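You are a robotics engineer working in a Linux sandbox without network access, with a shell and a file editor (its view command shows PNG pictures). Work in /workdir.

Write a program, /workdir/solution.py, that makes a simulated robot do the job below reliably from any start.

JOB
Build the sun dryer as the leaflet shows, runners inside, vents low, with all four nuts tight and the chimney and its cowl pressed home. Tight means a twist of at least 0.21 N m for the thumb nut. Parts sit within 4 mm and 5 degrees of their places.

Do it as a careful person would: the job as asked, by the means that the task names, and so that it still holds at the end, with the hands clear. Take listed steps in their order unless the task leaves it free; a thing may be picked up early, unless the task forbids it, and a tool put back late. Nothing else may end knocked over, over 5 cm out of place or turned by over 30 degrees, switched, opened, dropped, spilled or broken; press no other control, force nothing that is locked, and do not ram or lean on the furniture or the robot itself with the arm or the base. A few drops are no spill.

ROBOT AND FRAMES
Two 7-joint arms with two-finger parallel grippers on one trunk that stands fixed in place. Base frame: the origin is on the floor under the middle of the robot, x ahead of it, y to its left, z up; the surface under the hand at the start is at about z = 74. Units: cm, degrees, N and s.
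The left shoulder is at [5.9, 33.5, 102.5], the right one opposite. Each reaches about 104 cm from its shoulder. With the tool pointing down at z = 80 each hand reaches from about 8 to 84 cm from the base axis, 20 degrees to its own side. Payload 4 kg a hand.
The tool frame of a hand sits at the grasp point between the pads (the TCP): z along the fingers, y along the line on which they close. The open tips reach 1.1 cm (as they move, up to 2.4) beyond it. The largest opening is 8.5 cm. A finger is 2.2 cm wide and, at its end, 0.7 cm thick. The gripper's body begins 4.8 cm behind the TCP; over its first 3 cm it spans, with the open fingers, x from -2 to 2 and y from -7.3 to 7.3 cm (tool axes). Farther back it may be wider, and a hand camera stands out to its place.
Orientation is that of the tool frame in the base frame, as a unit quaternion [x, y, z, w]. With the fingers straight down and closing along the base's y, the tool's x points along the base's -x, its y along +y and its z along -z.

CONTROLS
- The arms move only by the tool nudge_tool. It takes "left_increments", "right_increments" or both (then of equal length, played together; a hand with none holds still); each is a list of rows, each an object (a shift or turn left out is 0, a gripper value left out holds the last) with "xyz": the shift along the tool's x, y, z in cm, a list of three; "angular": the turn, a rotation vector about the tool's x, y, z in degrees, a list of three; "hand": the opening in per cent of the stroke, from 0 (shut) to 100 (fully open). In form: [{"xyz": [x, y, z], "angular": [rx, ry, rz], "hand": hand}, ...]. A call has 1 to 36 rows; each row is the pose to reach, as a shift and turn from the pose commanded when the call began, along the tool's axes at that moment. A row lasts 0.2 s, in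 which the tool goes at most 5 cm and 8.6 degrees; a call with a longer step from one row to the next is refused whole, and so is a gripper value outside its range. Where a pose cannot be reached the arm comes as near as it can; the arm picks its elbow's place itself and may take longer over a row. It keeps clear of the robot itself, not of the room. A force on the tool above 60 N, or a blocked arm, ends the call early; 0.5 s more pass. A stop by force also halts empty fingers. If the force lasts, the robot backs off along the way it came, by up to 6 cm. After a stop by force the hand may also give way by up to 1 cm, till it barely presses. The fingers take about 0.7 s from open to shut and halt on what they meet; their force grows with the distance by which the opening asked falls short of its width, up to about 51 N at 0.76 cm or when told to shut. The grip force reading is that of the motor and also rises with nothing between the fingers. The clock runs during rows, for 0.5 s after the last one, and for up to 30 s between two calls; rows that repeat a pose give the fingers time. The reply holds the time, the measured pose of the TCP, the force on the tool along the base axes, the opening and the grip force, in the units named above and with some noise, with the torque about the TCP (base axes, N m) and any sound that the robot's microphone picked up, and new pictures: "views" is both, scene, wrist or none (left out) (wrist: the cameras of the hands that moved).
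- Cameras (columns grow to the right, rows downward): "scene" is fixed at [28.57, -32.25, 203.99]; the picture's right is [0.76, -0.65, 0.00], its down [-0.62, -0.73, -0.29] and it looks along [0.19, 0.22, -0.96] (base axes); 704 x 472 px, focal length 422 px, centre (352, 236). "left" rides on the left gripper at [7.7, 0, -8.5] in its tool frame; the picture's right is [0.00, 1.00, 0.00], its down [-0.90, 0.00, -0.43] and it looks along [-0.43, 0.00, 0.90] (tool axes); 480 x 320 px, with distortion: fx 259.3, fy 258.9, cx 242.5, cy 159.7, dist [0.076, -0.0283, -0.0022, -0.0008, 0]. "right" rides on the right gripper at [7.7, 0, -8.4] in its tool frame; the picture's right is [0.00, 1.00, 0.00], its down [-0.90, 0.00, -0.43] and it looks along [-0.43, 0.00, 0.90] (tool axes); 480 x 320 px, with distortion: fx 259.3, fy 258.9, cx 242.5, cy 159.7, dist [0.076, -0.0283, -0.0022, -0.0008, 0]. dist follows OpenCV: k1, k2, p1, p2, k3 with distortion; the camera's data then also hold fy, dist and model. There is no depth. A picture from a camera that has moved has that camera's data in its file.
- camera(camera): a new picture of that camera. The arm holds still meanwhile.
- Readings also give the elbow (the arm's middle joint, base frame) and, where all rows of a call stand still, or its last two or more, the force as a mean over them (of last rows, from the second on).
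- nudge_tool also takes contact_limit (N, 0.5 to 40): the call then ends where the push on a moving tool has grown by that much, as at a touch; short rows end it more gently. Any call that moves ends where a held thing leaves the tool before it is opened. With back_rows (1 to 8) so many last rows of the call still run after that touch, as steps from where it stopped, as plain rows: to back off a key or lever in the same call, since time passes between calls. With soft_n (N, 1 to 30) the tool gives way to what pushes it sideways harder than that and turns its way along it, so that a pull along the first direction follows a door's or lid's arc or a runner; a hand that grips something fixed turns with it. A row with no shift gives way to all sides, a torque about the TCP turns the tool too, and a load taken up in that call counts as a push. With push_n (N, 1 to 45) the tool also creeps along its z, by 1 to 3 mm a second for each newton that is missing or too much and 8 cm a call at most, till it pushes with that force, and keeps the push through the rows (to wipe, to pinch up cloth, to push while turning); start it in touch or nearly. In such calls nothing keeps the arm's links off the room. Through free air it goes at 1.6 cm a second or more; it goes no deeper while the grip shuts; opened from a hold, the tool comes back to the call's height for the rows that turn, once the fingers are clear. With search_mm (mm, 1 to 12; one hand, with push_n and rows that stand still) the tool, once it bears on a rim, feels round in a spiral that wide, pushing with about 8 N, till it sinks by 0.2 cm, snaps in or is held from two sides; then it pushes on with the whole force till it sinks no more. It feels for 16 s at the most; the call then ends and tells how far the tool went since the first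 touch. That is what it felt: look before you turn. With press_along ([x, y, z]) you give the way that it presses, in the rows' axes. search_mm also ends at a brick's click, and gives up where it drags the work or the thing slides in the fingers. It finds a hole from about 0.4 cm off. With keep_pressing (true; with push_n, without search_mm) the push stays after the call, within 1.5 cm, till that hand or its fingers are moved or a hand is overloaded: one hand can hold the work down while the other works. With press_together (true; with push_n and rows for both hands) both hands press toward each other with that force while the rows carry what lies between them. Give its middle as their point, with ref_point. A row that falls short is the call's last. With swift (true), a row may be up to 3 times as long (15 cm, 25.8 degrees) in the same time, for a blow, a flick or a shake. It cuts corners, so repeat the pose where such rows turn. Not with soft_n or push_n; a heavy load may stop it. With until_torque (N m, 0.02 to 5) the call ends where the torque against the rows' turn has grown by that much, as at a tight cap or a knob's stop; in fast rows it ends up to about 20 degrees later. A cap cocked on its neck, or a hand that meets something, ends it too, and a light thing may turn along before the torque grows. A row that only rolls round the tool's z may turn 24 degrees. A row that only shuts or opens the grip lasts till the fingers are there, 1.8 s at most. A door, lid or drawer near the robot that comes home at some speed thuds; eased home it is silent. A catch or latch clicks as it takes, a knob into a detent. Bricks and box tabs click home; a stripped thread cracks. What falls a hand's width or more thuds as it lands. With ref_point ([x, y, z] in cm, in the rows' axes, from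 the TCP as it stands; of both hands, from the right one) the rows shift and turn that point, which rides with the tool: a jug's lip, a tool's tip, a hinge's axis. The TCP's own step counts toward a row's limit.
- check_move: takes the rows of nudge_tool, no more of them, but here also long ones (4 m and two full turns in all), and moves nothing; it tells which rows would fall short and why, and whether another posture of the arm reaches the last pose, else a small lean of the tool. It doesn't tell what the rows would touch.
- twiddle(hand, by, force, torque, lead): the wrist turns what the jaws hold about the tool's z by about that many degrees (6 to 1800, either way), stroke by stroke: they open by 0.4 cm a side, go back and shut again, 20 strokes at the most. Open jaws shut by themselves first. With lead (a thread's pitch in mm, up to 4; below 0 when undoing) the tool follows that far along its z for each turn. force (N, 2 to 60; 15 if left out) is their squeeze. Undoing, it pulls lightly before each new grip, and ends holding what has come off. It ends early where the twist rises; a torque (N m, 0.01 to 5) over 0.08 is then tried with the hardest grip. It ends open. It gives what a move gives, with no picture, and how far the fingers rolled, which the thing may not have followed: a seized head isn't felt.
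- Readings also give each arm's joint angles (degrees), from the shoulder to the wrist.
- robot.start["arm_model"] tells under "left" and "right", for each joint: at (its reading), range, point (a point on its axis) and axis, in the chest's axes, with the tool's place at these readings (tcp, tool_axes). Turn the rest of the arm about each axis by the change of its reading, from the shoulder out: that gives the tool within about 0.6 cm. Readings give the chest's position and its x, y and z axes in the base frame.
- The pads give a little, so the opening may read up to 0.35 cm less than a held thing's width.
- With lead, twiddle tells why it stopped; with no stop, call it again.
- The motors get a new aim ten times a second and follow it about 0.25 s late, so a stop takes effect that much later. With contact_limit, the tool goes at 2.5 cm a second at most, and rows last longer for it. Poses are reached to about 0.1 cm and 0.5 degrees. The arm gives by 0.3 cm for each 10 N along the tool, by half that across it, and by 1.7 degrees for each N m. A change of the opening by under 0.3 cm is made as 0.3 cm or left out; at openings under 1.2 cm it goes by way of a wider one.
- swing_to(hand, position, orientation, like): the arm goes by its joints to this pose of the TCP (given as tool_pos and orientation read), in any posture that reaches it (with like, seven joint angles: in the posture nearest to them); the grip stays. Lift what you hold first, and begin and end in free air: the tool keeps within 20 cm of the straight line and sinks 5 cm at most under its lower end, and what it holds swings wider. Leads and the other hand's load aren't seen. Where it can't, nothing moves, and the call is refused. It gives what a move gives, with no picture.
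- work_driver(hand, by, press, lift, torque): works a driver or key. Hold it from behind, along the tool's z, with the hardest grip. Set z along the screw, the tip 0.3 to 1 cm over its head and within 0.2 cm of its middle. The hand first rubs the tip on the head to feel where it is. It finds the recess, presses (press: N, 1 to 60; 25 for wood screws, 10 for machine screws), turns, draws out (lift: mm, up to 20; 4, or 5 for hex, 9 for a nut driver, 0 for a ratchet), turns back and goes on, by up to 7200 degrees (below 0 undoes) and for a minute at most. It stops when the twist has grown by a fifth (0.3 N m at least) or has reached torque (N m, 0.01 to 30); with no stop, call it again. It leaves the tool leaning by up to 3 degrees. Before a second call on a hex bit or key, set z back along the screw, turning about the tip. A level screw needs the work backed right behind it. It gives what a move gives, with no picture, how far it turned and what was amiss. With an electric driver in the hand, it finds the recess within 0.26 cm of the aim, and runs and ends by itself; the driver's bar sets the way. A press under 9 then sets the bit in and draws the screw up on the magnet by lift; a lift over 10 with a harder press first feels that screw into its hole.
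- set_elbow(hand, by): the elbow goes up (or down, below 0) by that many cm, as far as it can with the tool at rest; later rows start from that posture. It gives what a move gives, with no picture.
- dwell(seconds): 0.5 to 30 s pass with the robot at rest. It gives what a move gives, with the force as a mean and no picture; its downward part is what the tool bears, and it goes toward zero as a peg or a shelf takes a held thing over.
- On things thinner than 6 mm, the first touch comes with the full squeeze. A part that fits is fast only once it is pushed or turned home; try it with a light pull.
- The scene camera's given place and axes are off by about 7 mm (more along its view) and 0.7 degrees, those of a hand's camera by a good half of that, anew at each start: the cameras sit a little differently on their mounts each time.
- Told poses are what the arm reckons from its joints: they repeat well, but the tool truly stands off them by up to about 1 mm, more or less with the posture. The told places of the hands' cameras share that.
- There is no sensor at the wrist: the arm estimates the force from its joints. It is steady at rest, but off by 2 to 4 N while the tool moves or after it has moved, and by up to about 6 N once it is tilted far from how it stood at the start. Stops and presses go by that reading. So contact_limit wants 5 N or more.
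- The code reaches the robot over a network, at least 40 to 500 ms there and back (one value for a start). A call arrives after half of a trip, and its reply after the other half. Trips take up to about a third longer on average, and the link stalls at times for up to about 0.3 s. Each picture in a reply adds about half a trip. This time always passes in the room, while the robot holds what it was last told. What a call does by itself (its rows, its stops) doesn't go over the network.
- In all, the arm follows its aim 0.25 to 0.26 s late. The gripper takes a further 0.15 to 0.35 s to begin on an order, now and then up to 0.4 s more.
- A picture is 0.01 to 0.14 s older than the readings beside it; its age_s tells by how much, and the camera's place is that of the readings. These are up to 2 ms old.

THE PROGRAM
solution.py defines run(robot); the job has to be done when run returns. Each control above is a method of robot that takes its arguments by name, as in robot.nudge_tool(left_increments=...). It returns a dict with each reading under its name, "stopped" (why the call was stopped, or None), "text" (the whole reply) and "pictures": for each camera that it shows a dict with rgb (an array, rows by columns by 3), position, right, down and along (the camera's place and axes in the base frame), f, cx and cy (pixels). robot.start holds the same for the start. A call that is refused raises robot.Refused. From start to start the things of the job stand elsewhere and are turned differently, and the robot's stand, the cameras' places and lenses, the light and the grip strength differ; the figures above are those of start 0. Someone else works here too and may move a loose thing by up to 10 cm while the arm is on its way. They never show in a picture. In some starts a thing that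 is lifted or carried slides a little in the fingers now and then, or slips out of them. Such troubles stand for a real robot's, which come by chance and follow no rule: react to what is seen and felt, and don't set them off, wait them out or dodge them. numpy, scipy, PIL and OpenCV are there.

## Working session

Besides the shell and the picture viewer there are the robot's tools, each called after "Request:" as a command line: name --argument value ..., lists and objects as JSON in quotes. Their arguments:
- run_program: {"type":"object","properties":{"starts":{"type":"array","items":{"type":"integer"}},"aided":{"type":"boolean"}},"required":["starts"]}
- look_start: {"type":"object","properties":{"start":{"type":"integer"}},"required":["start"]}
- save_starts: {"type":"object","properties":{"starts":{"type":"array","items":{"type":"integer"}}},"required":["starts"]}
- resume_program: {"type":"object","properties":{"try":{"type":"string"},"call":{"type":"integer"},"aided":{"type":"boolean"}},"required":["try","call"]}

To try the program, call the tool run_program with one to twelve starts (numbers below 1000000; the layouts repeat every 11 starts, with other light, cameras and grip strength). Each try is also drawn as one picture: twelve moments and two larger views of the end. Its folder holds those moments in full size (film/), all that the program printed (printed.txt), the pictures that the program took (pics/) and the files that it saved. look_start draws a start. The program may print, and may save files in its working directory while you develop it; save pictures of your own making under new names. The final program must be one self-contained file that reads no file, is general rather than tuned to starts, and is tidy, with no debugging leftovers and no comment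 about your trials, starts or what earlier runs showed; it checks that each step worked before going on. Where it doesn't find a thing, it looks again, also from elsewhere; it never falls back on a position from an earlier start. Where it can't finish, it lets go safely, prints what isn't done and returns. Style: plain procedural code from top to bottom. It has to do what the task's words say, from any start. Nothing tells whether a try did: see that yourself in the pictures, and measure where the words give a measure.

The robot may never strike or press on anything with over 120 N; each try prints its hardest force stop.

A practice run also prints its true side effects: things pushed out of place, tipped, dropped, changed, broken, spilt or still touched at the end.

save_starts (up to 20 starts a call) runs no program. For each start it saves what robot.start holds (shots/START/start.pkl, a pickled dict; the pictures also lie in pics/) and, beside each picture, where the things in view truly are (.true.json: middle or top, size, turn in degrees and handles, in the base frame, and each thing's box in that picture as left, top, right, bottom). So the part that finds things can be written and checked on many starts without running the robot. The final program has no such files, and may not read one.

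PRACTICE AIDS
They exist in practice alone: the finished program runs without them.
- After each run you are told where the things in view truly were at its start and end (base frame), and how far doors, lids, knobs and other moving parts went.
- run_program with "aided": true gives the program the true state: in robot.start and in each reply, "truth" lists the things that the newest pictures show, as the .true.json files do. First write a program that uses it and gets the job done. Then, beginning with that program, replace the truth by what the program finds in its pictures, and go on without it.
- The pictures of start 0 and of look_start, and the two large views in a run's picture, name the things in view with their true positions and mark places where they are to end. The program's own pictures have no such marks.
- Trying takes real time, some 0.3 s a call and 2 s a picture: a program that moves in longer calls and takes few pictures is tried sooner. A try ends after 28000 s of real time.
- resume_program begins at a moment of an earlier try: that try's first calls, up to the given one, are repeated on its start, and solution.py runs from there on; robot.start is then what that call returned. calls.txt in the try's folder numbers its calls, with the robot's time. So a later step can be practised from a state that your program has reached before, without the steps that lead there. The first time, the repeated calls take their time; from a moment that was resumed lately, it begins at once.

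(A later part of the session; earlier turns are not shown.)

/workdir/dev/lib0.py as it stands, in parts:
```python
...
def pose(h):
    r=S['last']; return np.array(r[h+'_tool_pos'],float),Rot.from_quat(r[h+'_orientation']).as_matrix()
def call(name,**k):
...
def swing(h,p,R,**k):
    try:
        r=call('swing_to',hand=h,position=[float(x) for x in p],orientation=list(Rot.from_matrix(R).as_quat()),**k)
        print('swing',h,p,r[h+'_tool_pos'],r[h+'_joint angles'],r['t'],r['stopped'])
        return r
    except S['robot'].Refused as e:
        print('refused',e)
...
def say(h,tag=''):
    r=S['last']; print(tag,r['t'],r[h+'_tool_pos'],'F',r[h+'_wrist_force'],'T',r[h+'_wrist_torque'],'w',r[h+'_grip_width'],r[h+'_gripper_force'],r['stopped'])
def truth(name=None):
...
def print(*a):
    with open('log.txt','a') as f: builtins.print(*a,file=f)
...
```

View /workdir/view/a.png

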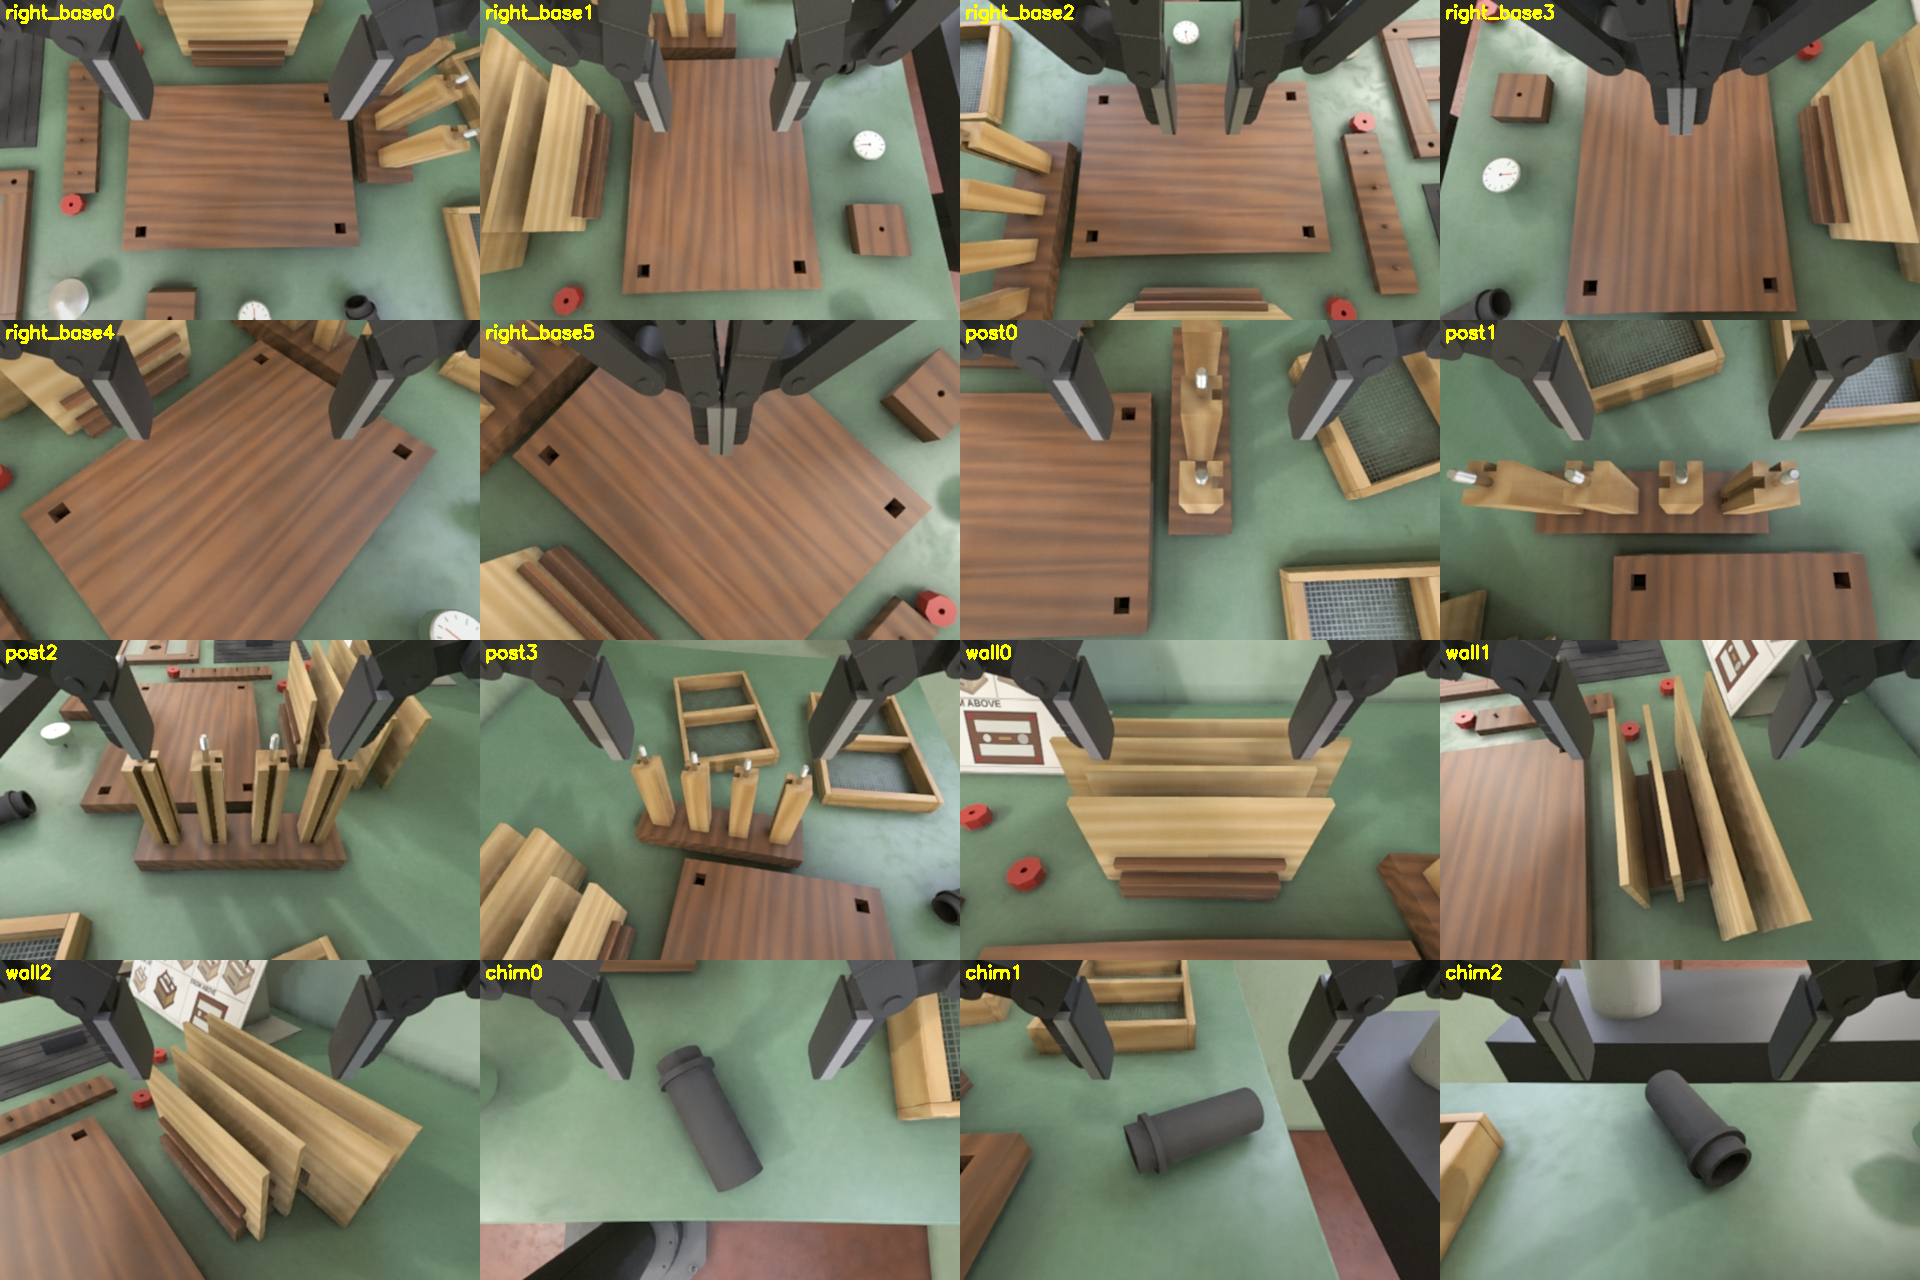

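```bash
cd /workdir; mkdir -p dev/src; cat > dev/src/00_head.py <<'EOF'
"""Builds the sun dryer with two arms.

Every part is found in the hand cameras' pictures and measured by fitting the edges of its model; it is measured
once more in the hand before it is put in, and checked in its place afterwards.
Poses are 4 x 4 matrices; units are cm, degrees and N.
"""
import itertools

import cv2
import numpy as np
from scipy import ndimage
from scipy.spatial.transform import Rotation

HANDS = ("left", "right")
OTHER = {"left": "right", "right": "left"}
X, Y, Z = np.eye(3)
S = {}  # the robot, its last readings and what is known of the table


class Trouble(Exception):
    """A step did not go as planned; the caller looks again and retries."""


EOF
cat > dev/src/10_poses.py <<'EOF'
# ---------------------------------------------------------------- poses

def shift(*v):
    T = np.eye(4)
    T[:3, 3] = v[0] if len(v) == 1 else v
    return T


def turn(axis, degrees=1.0):
    T = np.eye(4)
    T[:3, :3] = Rotation.from_rotvec(np.asarray(axis, float) * degrees, degrees=True).as_matrix()
    return T


def frame(origin, z, x):
    """The pose at origin with this z axis and its x axis as near to x as can be."""
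    z = unit(z)
    x = unit(x - np.dot(x, z) * z)
    T = shift(origin)
    T[:3, :3] = np.stack([x, np.cross(z, x), z], 1)
    return T


def inv(T):
    return np.linalg.inv(T)


def unit(v):
    return v / np.maximum(np.linalg.norm(v, axis=-1, keepdims=True), 1e-9)


def apply(T, points):
    return np.asarray(points, float) @ T[:3, :3].T + T[:3, 3]


def rotvec(T):
    return Rotation.from_matrix(T[:3, :3]).as_rotvec(degrees=True)


def heading(T):
    return np.degrees(np.arctan2(T[1, 0], T[0, 0]))


def angle(a, b):
    return np.degrees(np.arccos(np.clip(np.dot(unit(a), unit(b)), -1, 1)))


def apart(A, B):
    """Distance and angle between two poses."""
    return np.linalg.norm(A[:3, 3] - B[:3, 3]), np.linalg.norm(rotvec(inv(A) @ B))


def raised(T, dz):
    return shift(0, 0, dz) @ T


def twist(v):
    """The pose for a shift v[:3] and a turn v[3:] in radians."""
    return shift(v[:3]) @ turn(np.degrees(v[3:]))


def untwist(T):
    return np.r_[T[:3, 3], np.radians(rotvec(T))]


EOF
cat > dev/src/20_shapes.py <<'EOF'
# ---------------------------------------------------------------- shapes
# A shape has edges and solids. An edge sample is a row: point, tangent, the normals of its two faces, and a radius
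# if it lies on the outline of a cylinder (the point is then on the axis). A solid is a row: middle, half sizes, round.

def edge(a, b, n1, n2, step=0.5):
    a, b = np.array(a, float), np.array(b, float)
    length = np.linalg.norm(b - a)
    count = max(2, int(length / step))
    return [np.r_[a + (b - a) * (i + 1) / (count + 1), (b - a) / length, n1, n2, 0] for i in range(count)]


def prism(outline, z0, z1, step=0.5):
    """Edges of an upright prism; the outline runs anticlockwise."""
    points = np.c_[np.array(outline, float), np.zeros(len(outline))]
    normals = unit(np.cross(np.roll(points, -1, 0) - points, Z))
    rows = []
    for i, (a, b) in enumerate(zip(points, np.roll(points, -1, 0))):
        rows += edge(a + z1 * Z, b + z1 * Z, Z, normals[i], step) + edge(a + z0 * Z, b + z0 * Z, -Z, normals[i], step)
        if np.cross(normals[i - 1], normals[i])[2] > 0:
            rows += edge(a + z0 * Z, a + z1 * Z, normals[i - 1], normals[i], step)
    return rows


def rectangle(x0, x1, y0, y1):
    return [(x0, y0), (x1, y0), (x1, y1), (x0, y1)]


def polygon(radius, count, x=0.0, y=0.0):
    turns = (np.arange(count) + 0.5) * 2 * np.pi / count
    return np.c_[x + radius * np.cos(turns), y + radius * np.sin(turns)]


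def opening(outline, z, step=0.5, up=Z):
    """The rim of a hole in a flat face."""
    points = np.c_[np.array(outline, float), np.full(len(outline), z)]
    return [row for a, b in zip(points, np.roll(points, -1, 0)) for row in edge(a, b, up, 0 * Z, step)]


def ring(radius, z, face, x=0.0, y=0.0, hole=False, count=24):
    rows = []
    for out in np.c_[polygon(1, count), np.zeros(count)]:
        rows.append(np.r_[np.array([x, y, z]) + radius * out, np.cross(Z, out), face, 0 * Z if hole else out, 0])
    return rows


def solid(x0, x1, y0, y1, z0, z1, is_round=0):
    return [(x0 + x1) / 2, (y0 + y1) / 2, (z0 + z1) / 2, (x1 - x0) / 2, (y1 - y0) / 2, (z1 - z0) / 2, is_round]


def box(x0, x1, y0, y1, z0, z1, step=0.5):
    return prism(rectangle(x0, x1, y0, y1), z0, z1, step), [solid(x0, x1, y0, y1, z0, z1)]


def cylinder(radius, z0, z1, step=0.25, count=24):
    rows = ring(radius, z1, Z, count=count) + ring(radius, z0, -Z, count=count)
    for side in (-1, 1):
        rows += [np.r_[row[:12], side * radius] for row in edge(z0 * Z, z1 * Z, 0 * Z, 0 * Z, step)]
    return rows, [solid(-radius, radius, -radius, radius, z0, z1, 1)]


def shape(*pieces):
    return {"edges": np.array([row for rows, _ in pieces for row in rows]).reshape(-1, 13),
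            "solids": np.array([row for _, rows in pieces for row in rows], float).reshape(-1, 7)}


def blocked(points, eye, solids, grow):
    """Which of the points are hidden from the eye by the solids, grown by so much."""
    half = solids[None, :, 3:6] + grow
    start = points[:, None] - solids[None, :, :3]
    way = (eye - points)[:, None] + 1e-9
    a, b = (-half - start) / way, (half - start) / way
    near, far = np.minimum(a, b).max(2), np.maximum(a, b).min(2)
    if solids[:, 6].any():
        square = (way[..., :2] ** 2).sum(2)
        middle = -(start[..., :2] * way[..., :2]).sum(2) / square
        spread = middle ** 2 - ((start[..., :2] ** 2).sum(2) - half[..., 0] ** 2) / square
        root = np.where(spread > 0, np.sqrt(np.abs(spread)), -1)
        near = np.where(solids[:, 6] > 0, np.maximum(near, middle - root), near)
        far = np.where(solids[:, 6] > 0, np.minimum(far, middle + root), far)
    return ((near < far) & (far > 0) & (near < 1)).any(1)


EOF
cat > dev/src/40_vision.py <<'EOF'
# ---------------------------------------------------------------- measuring in pictures
# A shot is a picture with the tool's pose. A thing is a dict with its shape, its pose and, while it is carried,
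# the hand that holds it; the pose is then in the frame of that tool.

CONTRAST = np.array([[0.3, 0.3, 0.2], [1.0, -1.0, 0.0], [0.35, 0.35, -0.7]], np.float32)


def told_pose(picture):
    return frame(picture["position"], np.array(picture["along"]), np.array(picture["right"]))


def make_shot(hand, picture, tools, widths):
    rgb = picture["rgb"].astype(np.float32)
    lens = (picture["f"], picture.get("fy", picture["f"]), picture["cx"], picture["cy"], *picture.get("dist", np.zeros(5)))
    return {"hand": hand, "rgb": rgb, "contrast": cv2.GaussianBlur(rgb @ CONTRAST.T, (0, 0), 0.6), "lens": lens,
            "told": told_pose(picture), "tools": tools, "widths": widths, "wobble": np.eye(4)}


def eye_pose(shot):
    return shot["told"] @ S["mount error"][shot["hand"]] @ shot["wobble"]


def to_pixels(shot, points):
    """Pixels of points in the camera's frame; those out of sight land outside the picture."""
    fx, fy, cx, cy, k1, k2, p1, p2, k3 = shot["lens"]
    depth = np.maximum(points[..., 2], 1e-3)
    x, y = points[..., 0] / depth, points[..., 1] / depth
    r2 = x * x + y * y
    radial = np.where(r2 < 2, 1 + r2 * (k1 + r2 * (k2 + r2 * k3)), 1e3)
    return np.stack([fx * (x * radial + 2 * p1 * x * y + p2 * (r2 + 2 * x * x)) + cx - 0.5,
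                     fy * (y * radial + 2 * p2 * x * y + p1 * (r2 + 2 * y * y)) + cy - 0.5], -1)


def project(shot, points):
    return to_pixels(shot, apply(inv(eye_pose(shot)), points))


def inside(shot, pixels, margin):
    rows, columns = shot["rgb"].shape[:2]
    return (pixels > margin).all(-1) & (pixels < np.array([columns, rows]) - 1 - margin).all(-1)


def sample(image, pixels):
    grid = pixels.astype(np.float32).reshape(len(pixels), -1, 2)
    values = cv2.remap(image, grid, None, cv2.INTER_LINEAR, borderMode=cv2.BORDER_REPLICATE)
    return values.reshape(pixels.shape[:-1] + image.shape[2:])


def pose_in(shot, thing):
    return shot["tools"][thing["hand"]] @ thing["pose"] if thing.get("hand") else thing["pose"]


def hidden(shot, points, things, grow=0.1):
    """Which points are hidden by these things or by the hands."""
    eye = eye_pose(shot)[:3, 3]
    screens = [(pose_in(shot, thing), thing["shape"]["solids"], grow) for thing in things]
    screens += [(tool, hand_solids(shot["widths"][hand], hand != shot["hand"]), 0.1) for hand, tool in shot["tools"].items()]
    result = np.zeros(len(points), bool)
    for pose, solids, margin in screens:
        if len(solids) and len(points):
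            back = inv(pose)
            result |= blocked(apply(back, points), apply(back, eye), solids, margin)
    return result


def visible_edges(shot, thing, others):
    """The thing's edge samples that the shot shows: points and tangents in its frame, and which are outlines."""
    pose = pose_in(shot, thing)
    eye = apply(inv(pose), eye_pose(shot)[:3, 3])
    rows = thing["shape"]["edges"]
    points, tangents, radius = rows[:, :3].copy(), rows[:, 3:6], rows[:, 12]
    limb = radius != 0
    if limb.any():
        to_eye = (eye - points[limb]) * [1, 1, 0]
        cos = np.minimum(np.abs(radius[limb]) / np.maximum(np.linalg.norm(to_eye, axis=1), 1e-6), 1)[:, None]
        points[limb] += (np.abs(radius[limb, None]) * cos * unit(to_eye)
                         + radius[limb, None] * np.sqrt(1 - cos ** 2) * np.cross(Z, unit(to_eye)))
    sight = unit(eye - points)
    facing = np.stack([(rows[:, 6:9] * sight).sum(1), (rows[:, 9:12] * sight).sum(1)], 1)
    outline = limb | ((facing.max(1) > 0.05) & (facing.min(1) <= 0.03))
    keep = (outline | (facing.min(1) > 0.25)) & (np.abs((tangents * sight).sum(1)) < 0.98)
    keep &= inside(shot, project(shot, apply(pose, points)), 5)
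    if len(thing["shape"]["solids"]):
        keep[keep] = ~blocked(points[keep], eye, thing["shape"]["solids"], -0.02)
    if not thing.get("is finger"):
        keep[keep] = ~hidden(shot, apply(pose, points[keep] + 0.3 * sight[keep]), [t for t in others if t is not thing])
    return points[keep], tangents[keep], outline[keep]


def match_edges(shot, pixels, normals, reach):
    """For each pixel the offset along its normal to the likeliest edge, and that edge's contrast."""
    steps = np.arange(-reach - 1, reach + 1.01, 0.5)
    along = np.stack([-normals[:, 1], normals[:, 0]], 1)
    grid = (pixels[:, None, None] + steps[None, :, None, None] * normals[:, None, None]
            + np.array([-1, 0, 1])[None, None, :, None] * along[:, None, None])
    profile = sample(shot["contrast"], grid).mean(2)
    slope = np.linalg.norm(profile[:, 2:] - profile[:, :-2], axis=2)
    peak = (slope[:, 1:-1] >= slope[:, :-2]) & (slope[:, 1:-1] >= slope[:, 2:])
    score = peak * np.sqrt(slope[:, 1:-1]) * np.exp(-0.5 * (steps[2:-2] / (0.8 * reach)) ** 2)
    best, row = score.argmax(1) + 1, np.arange(len(pixels))
    before, top, after = slope[row, best - 1], slope[row, best], slope[row, best + 1]
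    fine = np.clip(0.5 * (before - after) / np.minimum(before - 2 * top + after, -1e-6), -1, 1)
    return steps[best + 1] + 0.5 * fine, top * (score.max(1) > 0)


def edge_terms(shot, thing, others, reach):
    """Offsets of the matched edges, their contrast, which are outlines, and how they change as thing and eye move."""
    points, tangents, outline = visible_edges(shot, thing, others)
    if not len(points):
        return None
    view = inv(eye_pose(shot)) @ pose_in(shot, thing)
    seen = apply(view, points)
    pixels = to_pixels(shot, seen)
    along = unit(to_pixels(shot, seen + 0.01 * tangents @ view[:3, :3].T) - pixels)
    normals = np.stack([along[:, 1], -along[:, 0]], 1)
    offsets, contrast = match_edges(shot, pixels, normals, reach)
    slope = np.stack([((to_pixels(shot, seen + 0.001 * axis) - pixels) * normals).sum(1) for axis in (X, Y, Z)], 1) / 0.001
    own = slope @ view[:3, :3]
    return offsets, contrast, outline, np.c_[own, np.cross(points, own)], -np.c_[slope, np.cross(seen, slope)]


def fit(shots, loose, others=(), reaches=(8, 5, 3, 2, 2), wobble=None, mount=None, anchors=()):
    """Moves the loose things, given as (thing, play), till their edges lie on those in the shots.

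    A play is how far a pose may be off, along and about the thing's own axes. With wobble each shot's camera may be
    off by such a play too, and with mount the cameras on their mounts. Anchors are measured but stay put.
    Gives for each loose thing and anchor the share of its outline that was found.
    """
    blocks = [(thing, "pose", play) for thing, play in loose]
    blocks += [(shot, "wobble", wobble) for shot in shots if wobble]
    blocks += [(S["mount error"], hand, mount) for hand in HANDS if mount]
    column = {(id(owner), key): 6 * i for i, (owner, key, _) in enumerate(blocks)}
    origins = [owner[key] if key == "pose" else np.eye(4) for owner, key, _ in blocks]
    stiffness = np.concatenate([1 / np.maximum(np.r_[play[:3], np.radians(play[3:])], 1e-6) ** 2 for *_, play in blocks] or [[]])
    things = [thing for thing, _ in loose] + list(anchors)
    others = list(others) + [thing for thing in things if not any(thing is other for other in others)]
    for reach in reaches:
        rows, offsets, weights = [], [], []
        found = np.zeros((len(things), 2))
        for shot, (i, thing) in itertools.product(shots, enumerate(things)):
            terms = edge_terms(shot, thing, others, reach) if thing.get("only in", shot) is shot else None
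            if terms is None:
                continue
            offset, contrast, outline, by_thing, by_eye = terms
            row = np.zeros((len(offset), len(stiffness)))
            movers = [((id(thing), "pose"), by_thing), ((id(S["mount error"]), shot["hand"]), by_eye)]
            if thing.get("hand") != shot["hand"]:
                movers.append(((id(shot), "wobble"), by_eye))
            for key, slope in movers:
                if key in column:
                    row[:, column[key]:column[key] + 6] = slope
            rows.append(row)
            offsets.append(offset)
            weights.append(np.clip((contrast - 1.5) / 8, 0, 1) * np.where(outline, 1, 0.5 if reach <= 3 else 0.1))
            found[i] += (outline & (contrast > 3) & (np.abs(offset) < 1)).sum(), outline.sum()
        if not rows or not blocks:
            break
        rows, offsets, weights = np.vstack(rows), np.concatenate(offsets), np.concatenate(weights)
        drift = np.concatenate([untwist(inv(origin) @ owner[key]) for origin, (owner, key, _) in zip(origins, blocks)])
        step = np.zeros(len(stiffness))
        for scale in np.geomspace(0.6 * reach, 0.2 * reach, 6):
            weight = weights / (1 + ((offsets - rows @ step) / scale) ** 2) ** 2 * 4 / reach ** 2
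            step = np.linalg.solve((rows.T * weight) @ rows + np.diag(stiffness), (rows.T * weight) @ offsets - stiffness * drift)
        for i, (owner, key, _) in enumerate(blocks):
            owner[key] = owner[key] @ twist(step[6 * i:6 * i + 6])
    return list(found[:, 0] / (found[:, 1] + 3))


EOF
cat > dev/src/30_models.py <<'EOF'
# ---------------------------------------------------------------- the hand and the kit

def finger_tip(width):
    """How far the finger tips reach beyond the TCP; they swing forward as they close."""
    return 2.4 + 5.7 * (np.sqrt(1 - (width / 11.4 - 0.1) ** 2) - 1)


def hand_solids(width, whole=True):
    tip, gap = finger_tip(width), width / 2
    rows = [solid(-2, 2, -4.3, 4.3, -9, -4.8)]
    for y0, y1, half, z0, z1 in ((gap, gap + 0.75, 1.15, tip - 4, tip), (gap + 0.6, gap + 1.4, 0.8, tip - 4, tip - 0.1),
                                 (gap + 0.1, gap + 2.3, 1.4, tip - 5.5, tip - 3.3), (max(gap - 1, 0), gap + 3.4, 1.95, tip - 8, tip - 4.3),
                                 (0, max(gap + 3.3, 6.4), 1.95, -9.5, tip - 6.3)):
        rows += [solid(-half, half, y0, y1, z0, z1), solid(-half, half, -y1, -y0, z0, z1)]
    if whole:
        rows += [solid(-3.9, 3.9, -3.9, 3.9, -15, -8.5, 1), solid(-4.7, 4.7, -4.7, 4.7, -35, -14, 1),
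                 solid(3, 10.5, -1.8, 1.8, -12.5, -7.3), solid(3, 8.5, -4.8, 4.8, -18.5, -14)]
    return np.array(rows)


EOF
cat > dev/tools.py <<'EOF'
import glob,pickle,os,sys
import numpy as np
np.set_printoptions(precision=3,suppress=True,linewidth=200)
SRC=''.join(open(f).read() for f in sorted(glob.glob('/workdir/dev/src/*.py')))
exec(compile(SRC,'SRC','exec'),globals())
S['mount error']={h:np.eye(4) for h in HANDS}
def load(path):
    d=pickle.load(open(path+'.pkl','rb')); r=d['r']; h=d['hand']
    tools={}
    for k in HANDS:
        T=shift(r[k+'_tool_pos']); T[:3,:3]=Rotation.from_quat(r[k+'_orientation']).as_matrix(); tools[k]=T
    s=make_shot(h,d['pic'],tools,{k:r[k+'_grip_width'] for k in HANDS}); s['name']=os.path.basename(path); s['truth']=d['truth']
    return s
def draw(shot,things,others=(),sc=3,crop=None,flip=True,gamma=0.8):
    im=cv2.resize(shot['rgb'][:,:,::-1].astype(np.uint8),None,fx=sc,fy=sc,interpolation=cv2.INTER_CUBIC)
    im=(255*(im/255.)**gamma).astype(np.uint8)
    allp=[]
    for t in things:
        P,T,o=visible_edges(shot,t,list(others)+list(things))
        if not len(P): continue
        px=(project(shot,apply(pose_in(shot,t),P))+0.5)*sc-0.5
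        allp.append(px)
        for p,k in zip(px,o): cv2.circle(im,tuple(np.round(p*16).astype(int)),16,(255,0,255) if k else (255,255,0),-1,cv2.LINE_AA,4)
    if crop is not None and allp:
        c=(np.vstack(allp).min(0)+np.vstack(allp).max(0))/2
        im=cv2.getRectSubPix(im,crop,tuple(map(float,c)))
    if flip: im=np.ascontiguousarray(im[::-1,::-1])
    cv2.putText(im,shot.get('name',''),(5,18),0,0.6,(0,255,255),2)
    return im
def sheet(ims,cols,out='/workdir/view/a.png'):
    ims=list(ims)
    while len(ims)%cols: ims.append(ims[0]*0)
    cv2.imwrite(out,np.vstack([np.hstack(ims[i:i+cols]) for i in range(0,len(ims),cols)]))
def rectify(shot,T,x0,x1,y0,y1,res,grid=1,gamma=0.8):
    xs=np.arange(x0,x1,1/res); ys=np.arange(y1,y0,-1/res)
    P=np.stack(list(np.meshgrid(xs,ys))+[np.zeros((len(ys),len(xs)))],-1)
    px=project(shot,apply(T,P)).astype(np.float32)
    im=cv2.remap(shot['rgb'][:,:,::-1].astype(np.uint8),px,None,cv2.INTER_CUBIC)
    im=(255*(im/255.)**gamma).astype(np.uint8)
    for x in np.arange(np.ceil(x0/grid)*grid,x1,grid):
        cv2.putText(im,'%g'%x,(int((x-x0)*res)-4,12),0,0.4,(0,255,255),1)
        for y in np.arange(np.ceil(y0/grid)*grid,y1,grid): cv2.circle(im,(int(round((x-x0)*res)),int(round((y1-y)*res))),1,(255,255,0),-1)
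    for y in np.arange(np.ceil(y0/grid)*grid,y1,grid): cv2.putText(im,'%g'%y,(1,int((y1-y)*res)+4),0,0.4,(0,255,255),1)
    return im
def shapefit(shots,build,p0,free,reaches=(4,3,2,2,2),others=(),wob=None):
    """build(p)->list of things; fits the named parameters by finite differences"""
    p=dict(p0)
    for reach in reaches:
        J=[];r=[];w=[]
        for si,s in enumerate(shots):
            th=build(p); alt=[build({**p,k:p[k]+1e-4}) for k in free]
            for i,t in enumerate(th):
                if t.get('only in',s) is not s: continue
                P,T,o=visible_edges(s,t,list(others)+th)
                if not len(P): continue
                W=apply(pose_in(s,t),P); px=project(s,W); al=unit(project(s,apply(pose_in(s,t),P+0.01*T))-px); n=np.c_[al[:,1],-al[:,0]]
                off,c=match_edges(s,px,n,reach); j=np.zeros((len(P),len(free)))
                for k,a in enumerate(alt):
                    P2,_,_=visible_edges(s,a[i],list(others)+a)
                    if len(P2)==len(P): j[:,k]=((project(s,apply(pose_in(s,a[i]),P2))-px)*n).sum(1)/1e-4
                    else: c=c*0
                J.append(j); r.append(off); w.append(np.clip((c-1.5)/8,0,1)*np.where(o,1,0.5))
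        J=np.vstack(J); r=np.concatenate(r); w=np.concatenate(w); x=np.zeros(len(free))
        for sc in np.geomspace(0.6*reach,0.2*reach,6):
            ww=w/(1+((r-J@x)/sc)**2)**2
            H=(J.T*ww)@J+np.eye(len(free))*1; x=np.linalg.solve(H,(J.T*ww)@r)
        for k,d in zip(free,x): p[k]+=d
    sd=0.4*np.sqrt(np.diag(np.linalg.inv(H)))
    print('  '.join('%s=%.3f(%.3f)'%(k,p[k],s) for k,s in zip(free,sd)),'| med',np.median(abs(r[w>0.3])).round(3))
    return p
EOF
cat > dev/cal1.py <<'EOF'
exec(open('/workdir/dev/tools.py').read())
D='/workdir/runs/006_start1/'
shots=[load(f[:-4]) for f in sorted(glob.glob(D+'*_base?.pkl'))]
for s in shots: print(s['name'],untwist(inv(s['tools'][s['hand']])@s['told'])*[1,1,1,57.3,57.3,57.3])
def base_shape(p):
    pcs=[box(-p['L'],p['L'],-p['W'],p['W'],-p['H'],0,0.7)]
    for sx in(-1,1):
        for sy in(-1,1): pcs.append((opening(rectangle(sx*p['hx']-p['h'],sx*p['hx']+p['h'],sy*p['hy']-p['h'],sy*p['hy']+p['h']),0,0.25),[]))
    return shape(*pcs)
p=dict(L=15.5,W=11.5,H=2.0,hx=13.3,hy=9.3,h=0.7)
B={'shape':base_shape(p),'pose':shift(51.4,-8.6,76.4)@turn(Z,-89)}
for it in range(3):
    print(fit(shots,[(B,(1,1,1,.5,.5,3))],reaches=(12,8,5,3,2,2) if it==0 else (3,2,2),mount=(.4,.4,.4,1,1,1),wobble=(.05,.05,.05,.1,.1,.1)))
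    p=shapefit(shots,lambda p:[{'shape':base_shape(p),'pose':B['pose']}],p,list(p)); B['shape']=base_shape(p)
    print(untwist(B['pose'])*[1,1,1,57.3,57.3,57.3])
    for h in HANDS: print(h,untwist(S['mount error'][h])*[1,1,1,57.3,57.3,57.3])
for s in shots: print(s['name'],untwist(s['wobble'])*[1,1,1,57.3,57.3,57.3])
pickle.dump(S['mount error'],open(D+'mount.pk','wb'))
sheet([draw(s,[B],sc=2) for s in shots[::3][:4]],2)
EOF
time python3 dev/cal1.py
```

```text
left_base1 [  7.644   0.059  -8.545 -19.862 -20.096  88.43 ]
left_base2 [  7.635  -0.068  -8.546 -19.85  -19.82   88.369]
left_base3 [  7.721  -0.018  -8.521 -20.03  -19.861  88.426]
left_base4 [  7.697   0.073  -8.541 -19.937 -20.221  88.314]
left_base5 [  7.67    0.031  -8.552 -19.814 -20.059  88.371]
left_base6 [  7.696  -0.052  -8.526 -19.997 -19.835  88.377]
right_base0 [  7.733   0.036  -8.418 -20.07  -20.16   88.406]
right_base1 [  7.7    -0.055  -8.463 -20.087 -19.834  88.318]
right_base2 [  7.637  -0.008  -8.505 -19.81  -19.891  88.485]
right_base3 [  7.655   0.047  -8.49  -19.836 -20.094  88.407]
right_base4 [  7.739  -0.039  -8.473 -20.167 -19.979  88.407]
right_base5 [  7.699  -0.047  -8.453 -20.073 -19.873  88.465]
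right_base6 [  7.652   0.052  -8.463 -19.824 -19.99   88.38 ]
[np.float64(0.8863419293218721)]
L=15.504(0.002)  W=11.502(0.002)  H=1.367(0.078)  hx=13.201(0.003)  hy=9.203(0.003)  h=0.691(0.002) | med 0.11
[ 51.368  -8.634  76.426   0.275  -0.264 -88.792]
left [ 0.365 -0.158 -0.51  -0.223  0.395 -0.044]
right [ 0.097  0.136 -0.587 -0.112  0.172  0.021]
[np.float64(0.9980988593155894)]
L=15.505(0.002)  W=11.503(0.002)  H=0.738(0.079)  hx=13.200(0.003)  hy=9.202(0.003)  h=0.691(0.002) | med 0.09
[ 51.39   -8.627  76.391   0.136  -0.182 -88.813]
left [ 0.345 -0.172 -0.464 -0.218  0.41  -0.012]
right [ 0.135  0.101 -0.55  -0.15   0.121  0.044]
[np.float64(0.9981060606060606)]
L=15.505(0.002)  W=11.503(0.002)  H=0.534(0.077)  hx=13.199(0.003)  hy=9.201(0.003)  h=0.691(0.002) | med 0.086
[ 51.395  -8.627  76.371   0.115  -0.169 -88.808]
left [ 0.333 -0.177 -0.444 -0.215  0.428 -0.012]
right [ 0.147  0.098 -0.528 -0.148  0.108  0.034]
left_base1 [ 0.004  0.008  0.001 -0.018  0.01   0.001]
left_base2 [ 0.001 -0.005  0.007  0.007  0.01  -0.001]
left_base3 [ 0.006 -0.005 -0.005  0.018  0.012  0.005]
left_base4 [ 0.006 -0.013  0.011  0.012  0.012 -0.009]
left_base5 [-0.003  0.016  0.003 -0.03  -0.009  0.011]
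left_base6 [-0.009 -0.004 -0.023  0.009 -0.03  -0.008]
right_base0 [-0.005 -0.002 -0.003  0.013 -0.015 -0.012]
right_base1 [-0.004 -0.001  0.009 -0.004 -0.006 -0.004]
right_base2 [ 0.006  0.008 -0.01  -0.017  0.016 -0.008]
right_base3 [-0.003 -0.01   0.004  0.023 -0.009 -0.002]
right_base4 [ 0.002 -0.001  0.009  0.002  0.001  0.021]
right_base5 [ 0.015  0.013 -0.005 -0.024  0.036  0.007]
right_base6 [-0.008 -0.006 -0.014  0.007 -0.021 -0.001]
real	0m8.272s
user	0m8.770s
sys	0m0.195s
```

View /workdir/view/a.png

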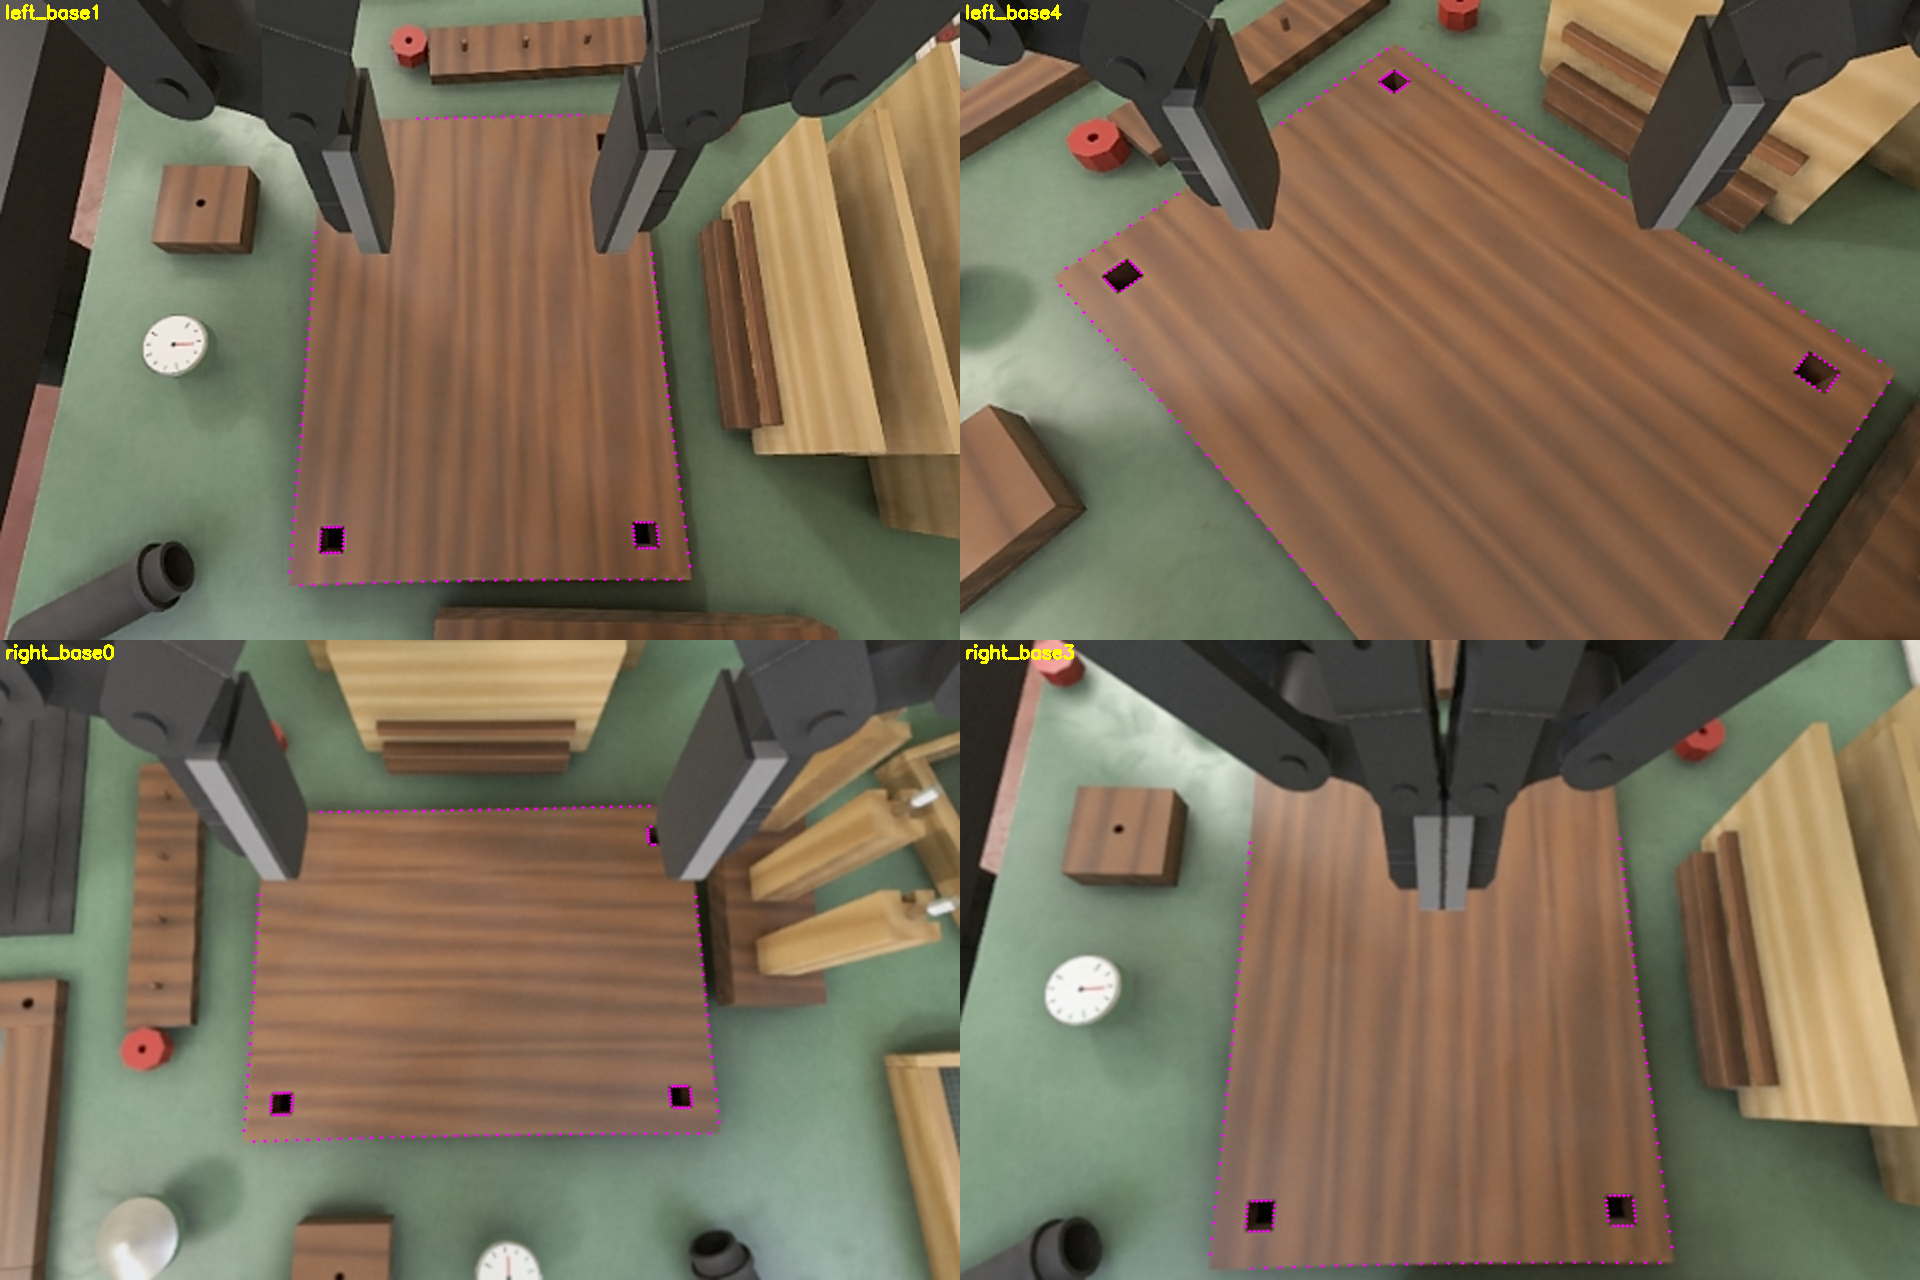

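```bash
cd /workdir; cat > dev/t.py <<'EOF'
exec(open('/workdir/dev/tools.py').read())
from scipy.optimize import least_squares
D='/workdir/runs/006_start1/'
shots=[load(f[:-4]) for f in sorted(glob.glob(D+'*.pkl'))]
K=np.array([1,1,1,57.3,57.3,57.3])
for h in HANDS:
    ss=[s for s in shots if s['hand']==h]
    M0=inv(ss[0]['tools'][h])@ss[0]['told']
    def f(x): return np.concatenate([untwist(inv(twist(x[:6])@s['tools'][h]@M0@twist(x[6:]))@s['told'])*K*[1,1,1,.2,.2,.2] for s in ss])
    r=least_squares(f,np.zeros(12)); print(h,r.x[:6]*K,M0@twist(r.x[6:]),(r.fun.reshape(-1,6)*[1,1,1,5,5,5]).std(0),sep='\n')
    M=M0@twist(r.x[6:])
    for s in ss[:22:2]:
        T=s['tools'][h]; C=s['told']@inv(M); print(s['name'],T[:3,3],C[:3,3]-T[:3,3],rotvec(C@inv(T)))
EOF
python3 dev/t.py
```

```text
left
[ 0.036  0.045  0.037 -0.013 -0.047 -0.019]
[[ 0.    -0.903 -0.43   7.686]
 [ 1.     0.    -0.     0.002]
 [ 0.    -0.43   0.903 -8.46 ]
 [ 0.     0.     0.     1.   ]]
[0.019 0.016 0.016 0.06  0.065 0.059]
block0 [33.83 -0.   80.3 ] [-0.022  0.05   0.069] [ 0.007 -0.071  0.005]
block2 [32.86  0.   81.55] [-0.047  0.042  0.057] [-0.03  -0.105 -0.049]
cowl0 [36.81 11.97 81.26] [-0.026  0.052  0.109] [ 0.061 -0.028 -0.123]
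cowl2 [35.9  11.93 82.6 ] [-0.041  0.051  0.064] [-0.057 -0.064  0.052]
left_base1 [ 51.41 -11.42  99.44] [-0.03   0.053  0.073] [-0.024 -0.121 -0.068]
left_base3 [51.35 -6.84 95.56] [-0.003  0.034  0.059] [ 0.067 -0.133 -0.048]
left_base5 [49.02 -6.3  89.34] [-0.032  0.024  0.072] [ 0.037 -0.143  0.03 ]
lid0 [36.83 35.09 95.1 ] [-0.018  0.041  0.091] [ 0.075 -0.152 -0.053]
lid2 [38.54 41.04 90.18] [-0.023  0.057  0.051] [-0.053 -0.153  0.016]
nut1 [45.59 11.69 81.48] [-0.03   0.041  0.082] [-0.065 -0.155  0.112]
nut3 [45.63 17.72 80.81] [-0.031  0.051  0.055] [-0.03 -0.09 -0.05]
right
[ 0.073  0.016 -0.034  0.001 -0.062 -0.   ]
[[-0.    -0.903 -0.43   7.685]
 [ 1.    -0.    -0.     0.   ]
 [-0.    -0.43   0.903 -8.451]
 [ 0.     0.     0.     1.   ]]
[0.017 0.021 0.016 0.065 0.053 0.061]
chim0 [ 32.35 -26.01  80.8 ] [-0.019  0.014  0.014] [-0.041 -0.133 -0.037]
chim2 [ 31.43 -26.01  82.08] [-0.01   0.008 -0.02 ] [-0.013 -0.117  0.007]
post0 [ 54.58 -29.02  90.92] [-0.013  0.015  0.047] [ 0.035 -0.2    0.011]
post2 [ 59.66 -34.91  94.54] [-0.007  0.007  0.003] [ 0.02  -0.104 -0.031]
post4 [ 63.13 -29.07 101.35] [-0.023  0.052  0.024] [ 0.011 -0.091  0.034]
right_base1 [51.4  -5.78 99.52] [-0.018  0.019  0.011] [ 0.039 -0.156  0.097]
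right_base3 [ 51.36 -10.44  95.66] [-0.019  0.03   0.028] [-0.038 -0.165 -0.005]
right_base5 [ 49.06 -10.9   89.38] [-0.009  0.035  0.005] [-0.054 -0.101 -0.083]
scr0 [ 39.07 -50.22  90.77] [-0.025  0.017  0.011] [ 0.004 -0.116  0.036]
scr2 [ 42.84 -51.77  90.  ] [-0.034  0.017  0.012] [-0.038 -0.128 -0.033]
ther1 [31.97 -8.62 82.56] [0.007 0.001 0.026] [-0.081 -0.136  0.032]
```

```bash
cd /workdir; python3 - <<'EOF'
import re
s=open('dev/src/40_vision.py').read()
s=s.replace('''"told": told_pose(picture), "tools"''','''"told": tools[hand] @ S["mount"][hand], "tools"''')
open('dev/src/40_vision.py','w').write(s)
s=open('dev/tools.py').read()
s=s.replace("def load(path):","S['mount']={h:frame(np.array([7.686,0,-8.455]),np.array([-0.43,0,0.903]),Y) for h in HANDS}\nK6=np.array([1,1,1,57.3,57.3,57.3])\ndef load(path):")
open('dev/tools.py','w').write(s)
s=open('dev/cal1.py').read()
s=s.replace("for s in shots: print(s['name'],untwist(inv","#").replace("H=2.0,hx=13.3,hy=9.3","H=2.0,hx=13.2,hy=9.2").replace("p,list(p))","p,['h'])").replace("print(untwist(B['pose'])*[1,1,1,57.3,57.3,57.3])","print(B['pose'][:3,3],B['pose'][:3,2]*57.3,heading(B['pose']))").replace("range(3)","range(2)")
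s=s.replace("sheet([draw","""P=lambda s:s['tools'][s['hand']]@frame(np.array([1.1,0,0]),X,Y)
for s in shots: print(s['widths'][s['hand']])
sheet([rectify(s,P(s),-1,6,-3.5,3.5,65) for s in shots[1:5]+shots[6:10]],4)
#""")
open('dev/cal1.py','w').write(s)
EOF
python3 dev/cal1.py
```

```text
[np.float64(0.9834044570886676)]
h=0.693(0.002) | med 0.095
[51.361 -8.653 76.42 ] [-0.018  0.016 57.3  ] -88.83163174523274
left [ 0.366 -0.138 -0.555 -0.229  0.374 -0.015]
right [ 0.108  0.118 -0.587 -0.154  0.14   0.106]
[np.float64(0.9834044570886676)]
h=0.692(0.002) | med 0.095
[51.361 -8.653 76.418] [-0.022  0.014 57.3  ] -88.8254082990708
left [ 0.366 -0.14  -0.552 -0.232  0.375 -0.021]
right [ 0.108  0.114 -0.584 -0.158  0.141  0.102]
left_base1 [ 0.01   0.015  0.004 -0.038  0.016  0.028]
left_base2 [-0.008 -0.011  0.018  0.023 -0.005 -0.017]
left_base3 [ 0.007 -0.017 -0.008  0.046  0.003  0.032]
left_base4 [ 0.007 -0.001 -0.013 -0.016  0.011 -0.017]
left_base5 [-0.002  0.017 -0.007 -0.038 -0.01  -0.004]
left_base6 [-0.008 -0.005 -0.002  0.02  -0.012 -0.022]
right_base0 [-0.011  0.001  0.011  0.005 -0.034 -0.017]
right_base1 [ 0.    -0.001  0.017 -0.002  0.019 -0.046]
right_base2 [ 0.003  0.006 -0.008 -0.011 -0.003  0.015]
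right_base3 [ 0.002 -0.009  0.001  0.021  0.001  0.002]
right_base4 [-0.004  0.002 -0.011 -0.006 -0.012  0.001]
right_base5 [ 0.019  0.016  0.007 -0.04   0.044  0.049]
right_base6 [-0.008 -0.015 -0.025  0.031 -0.013 -0.003]
5.11
2.53
0.0
8.51
0.0
5.07
8.51
5.11
2.53
0.0
8.51
0.0
5.11
```

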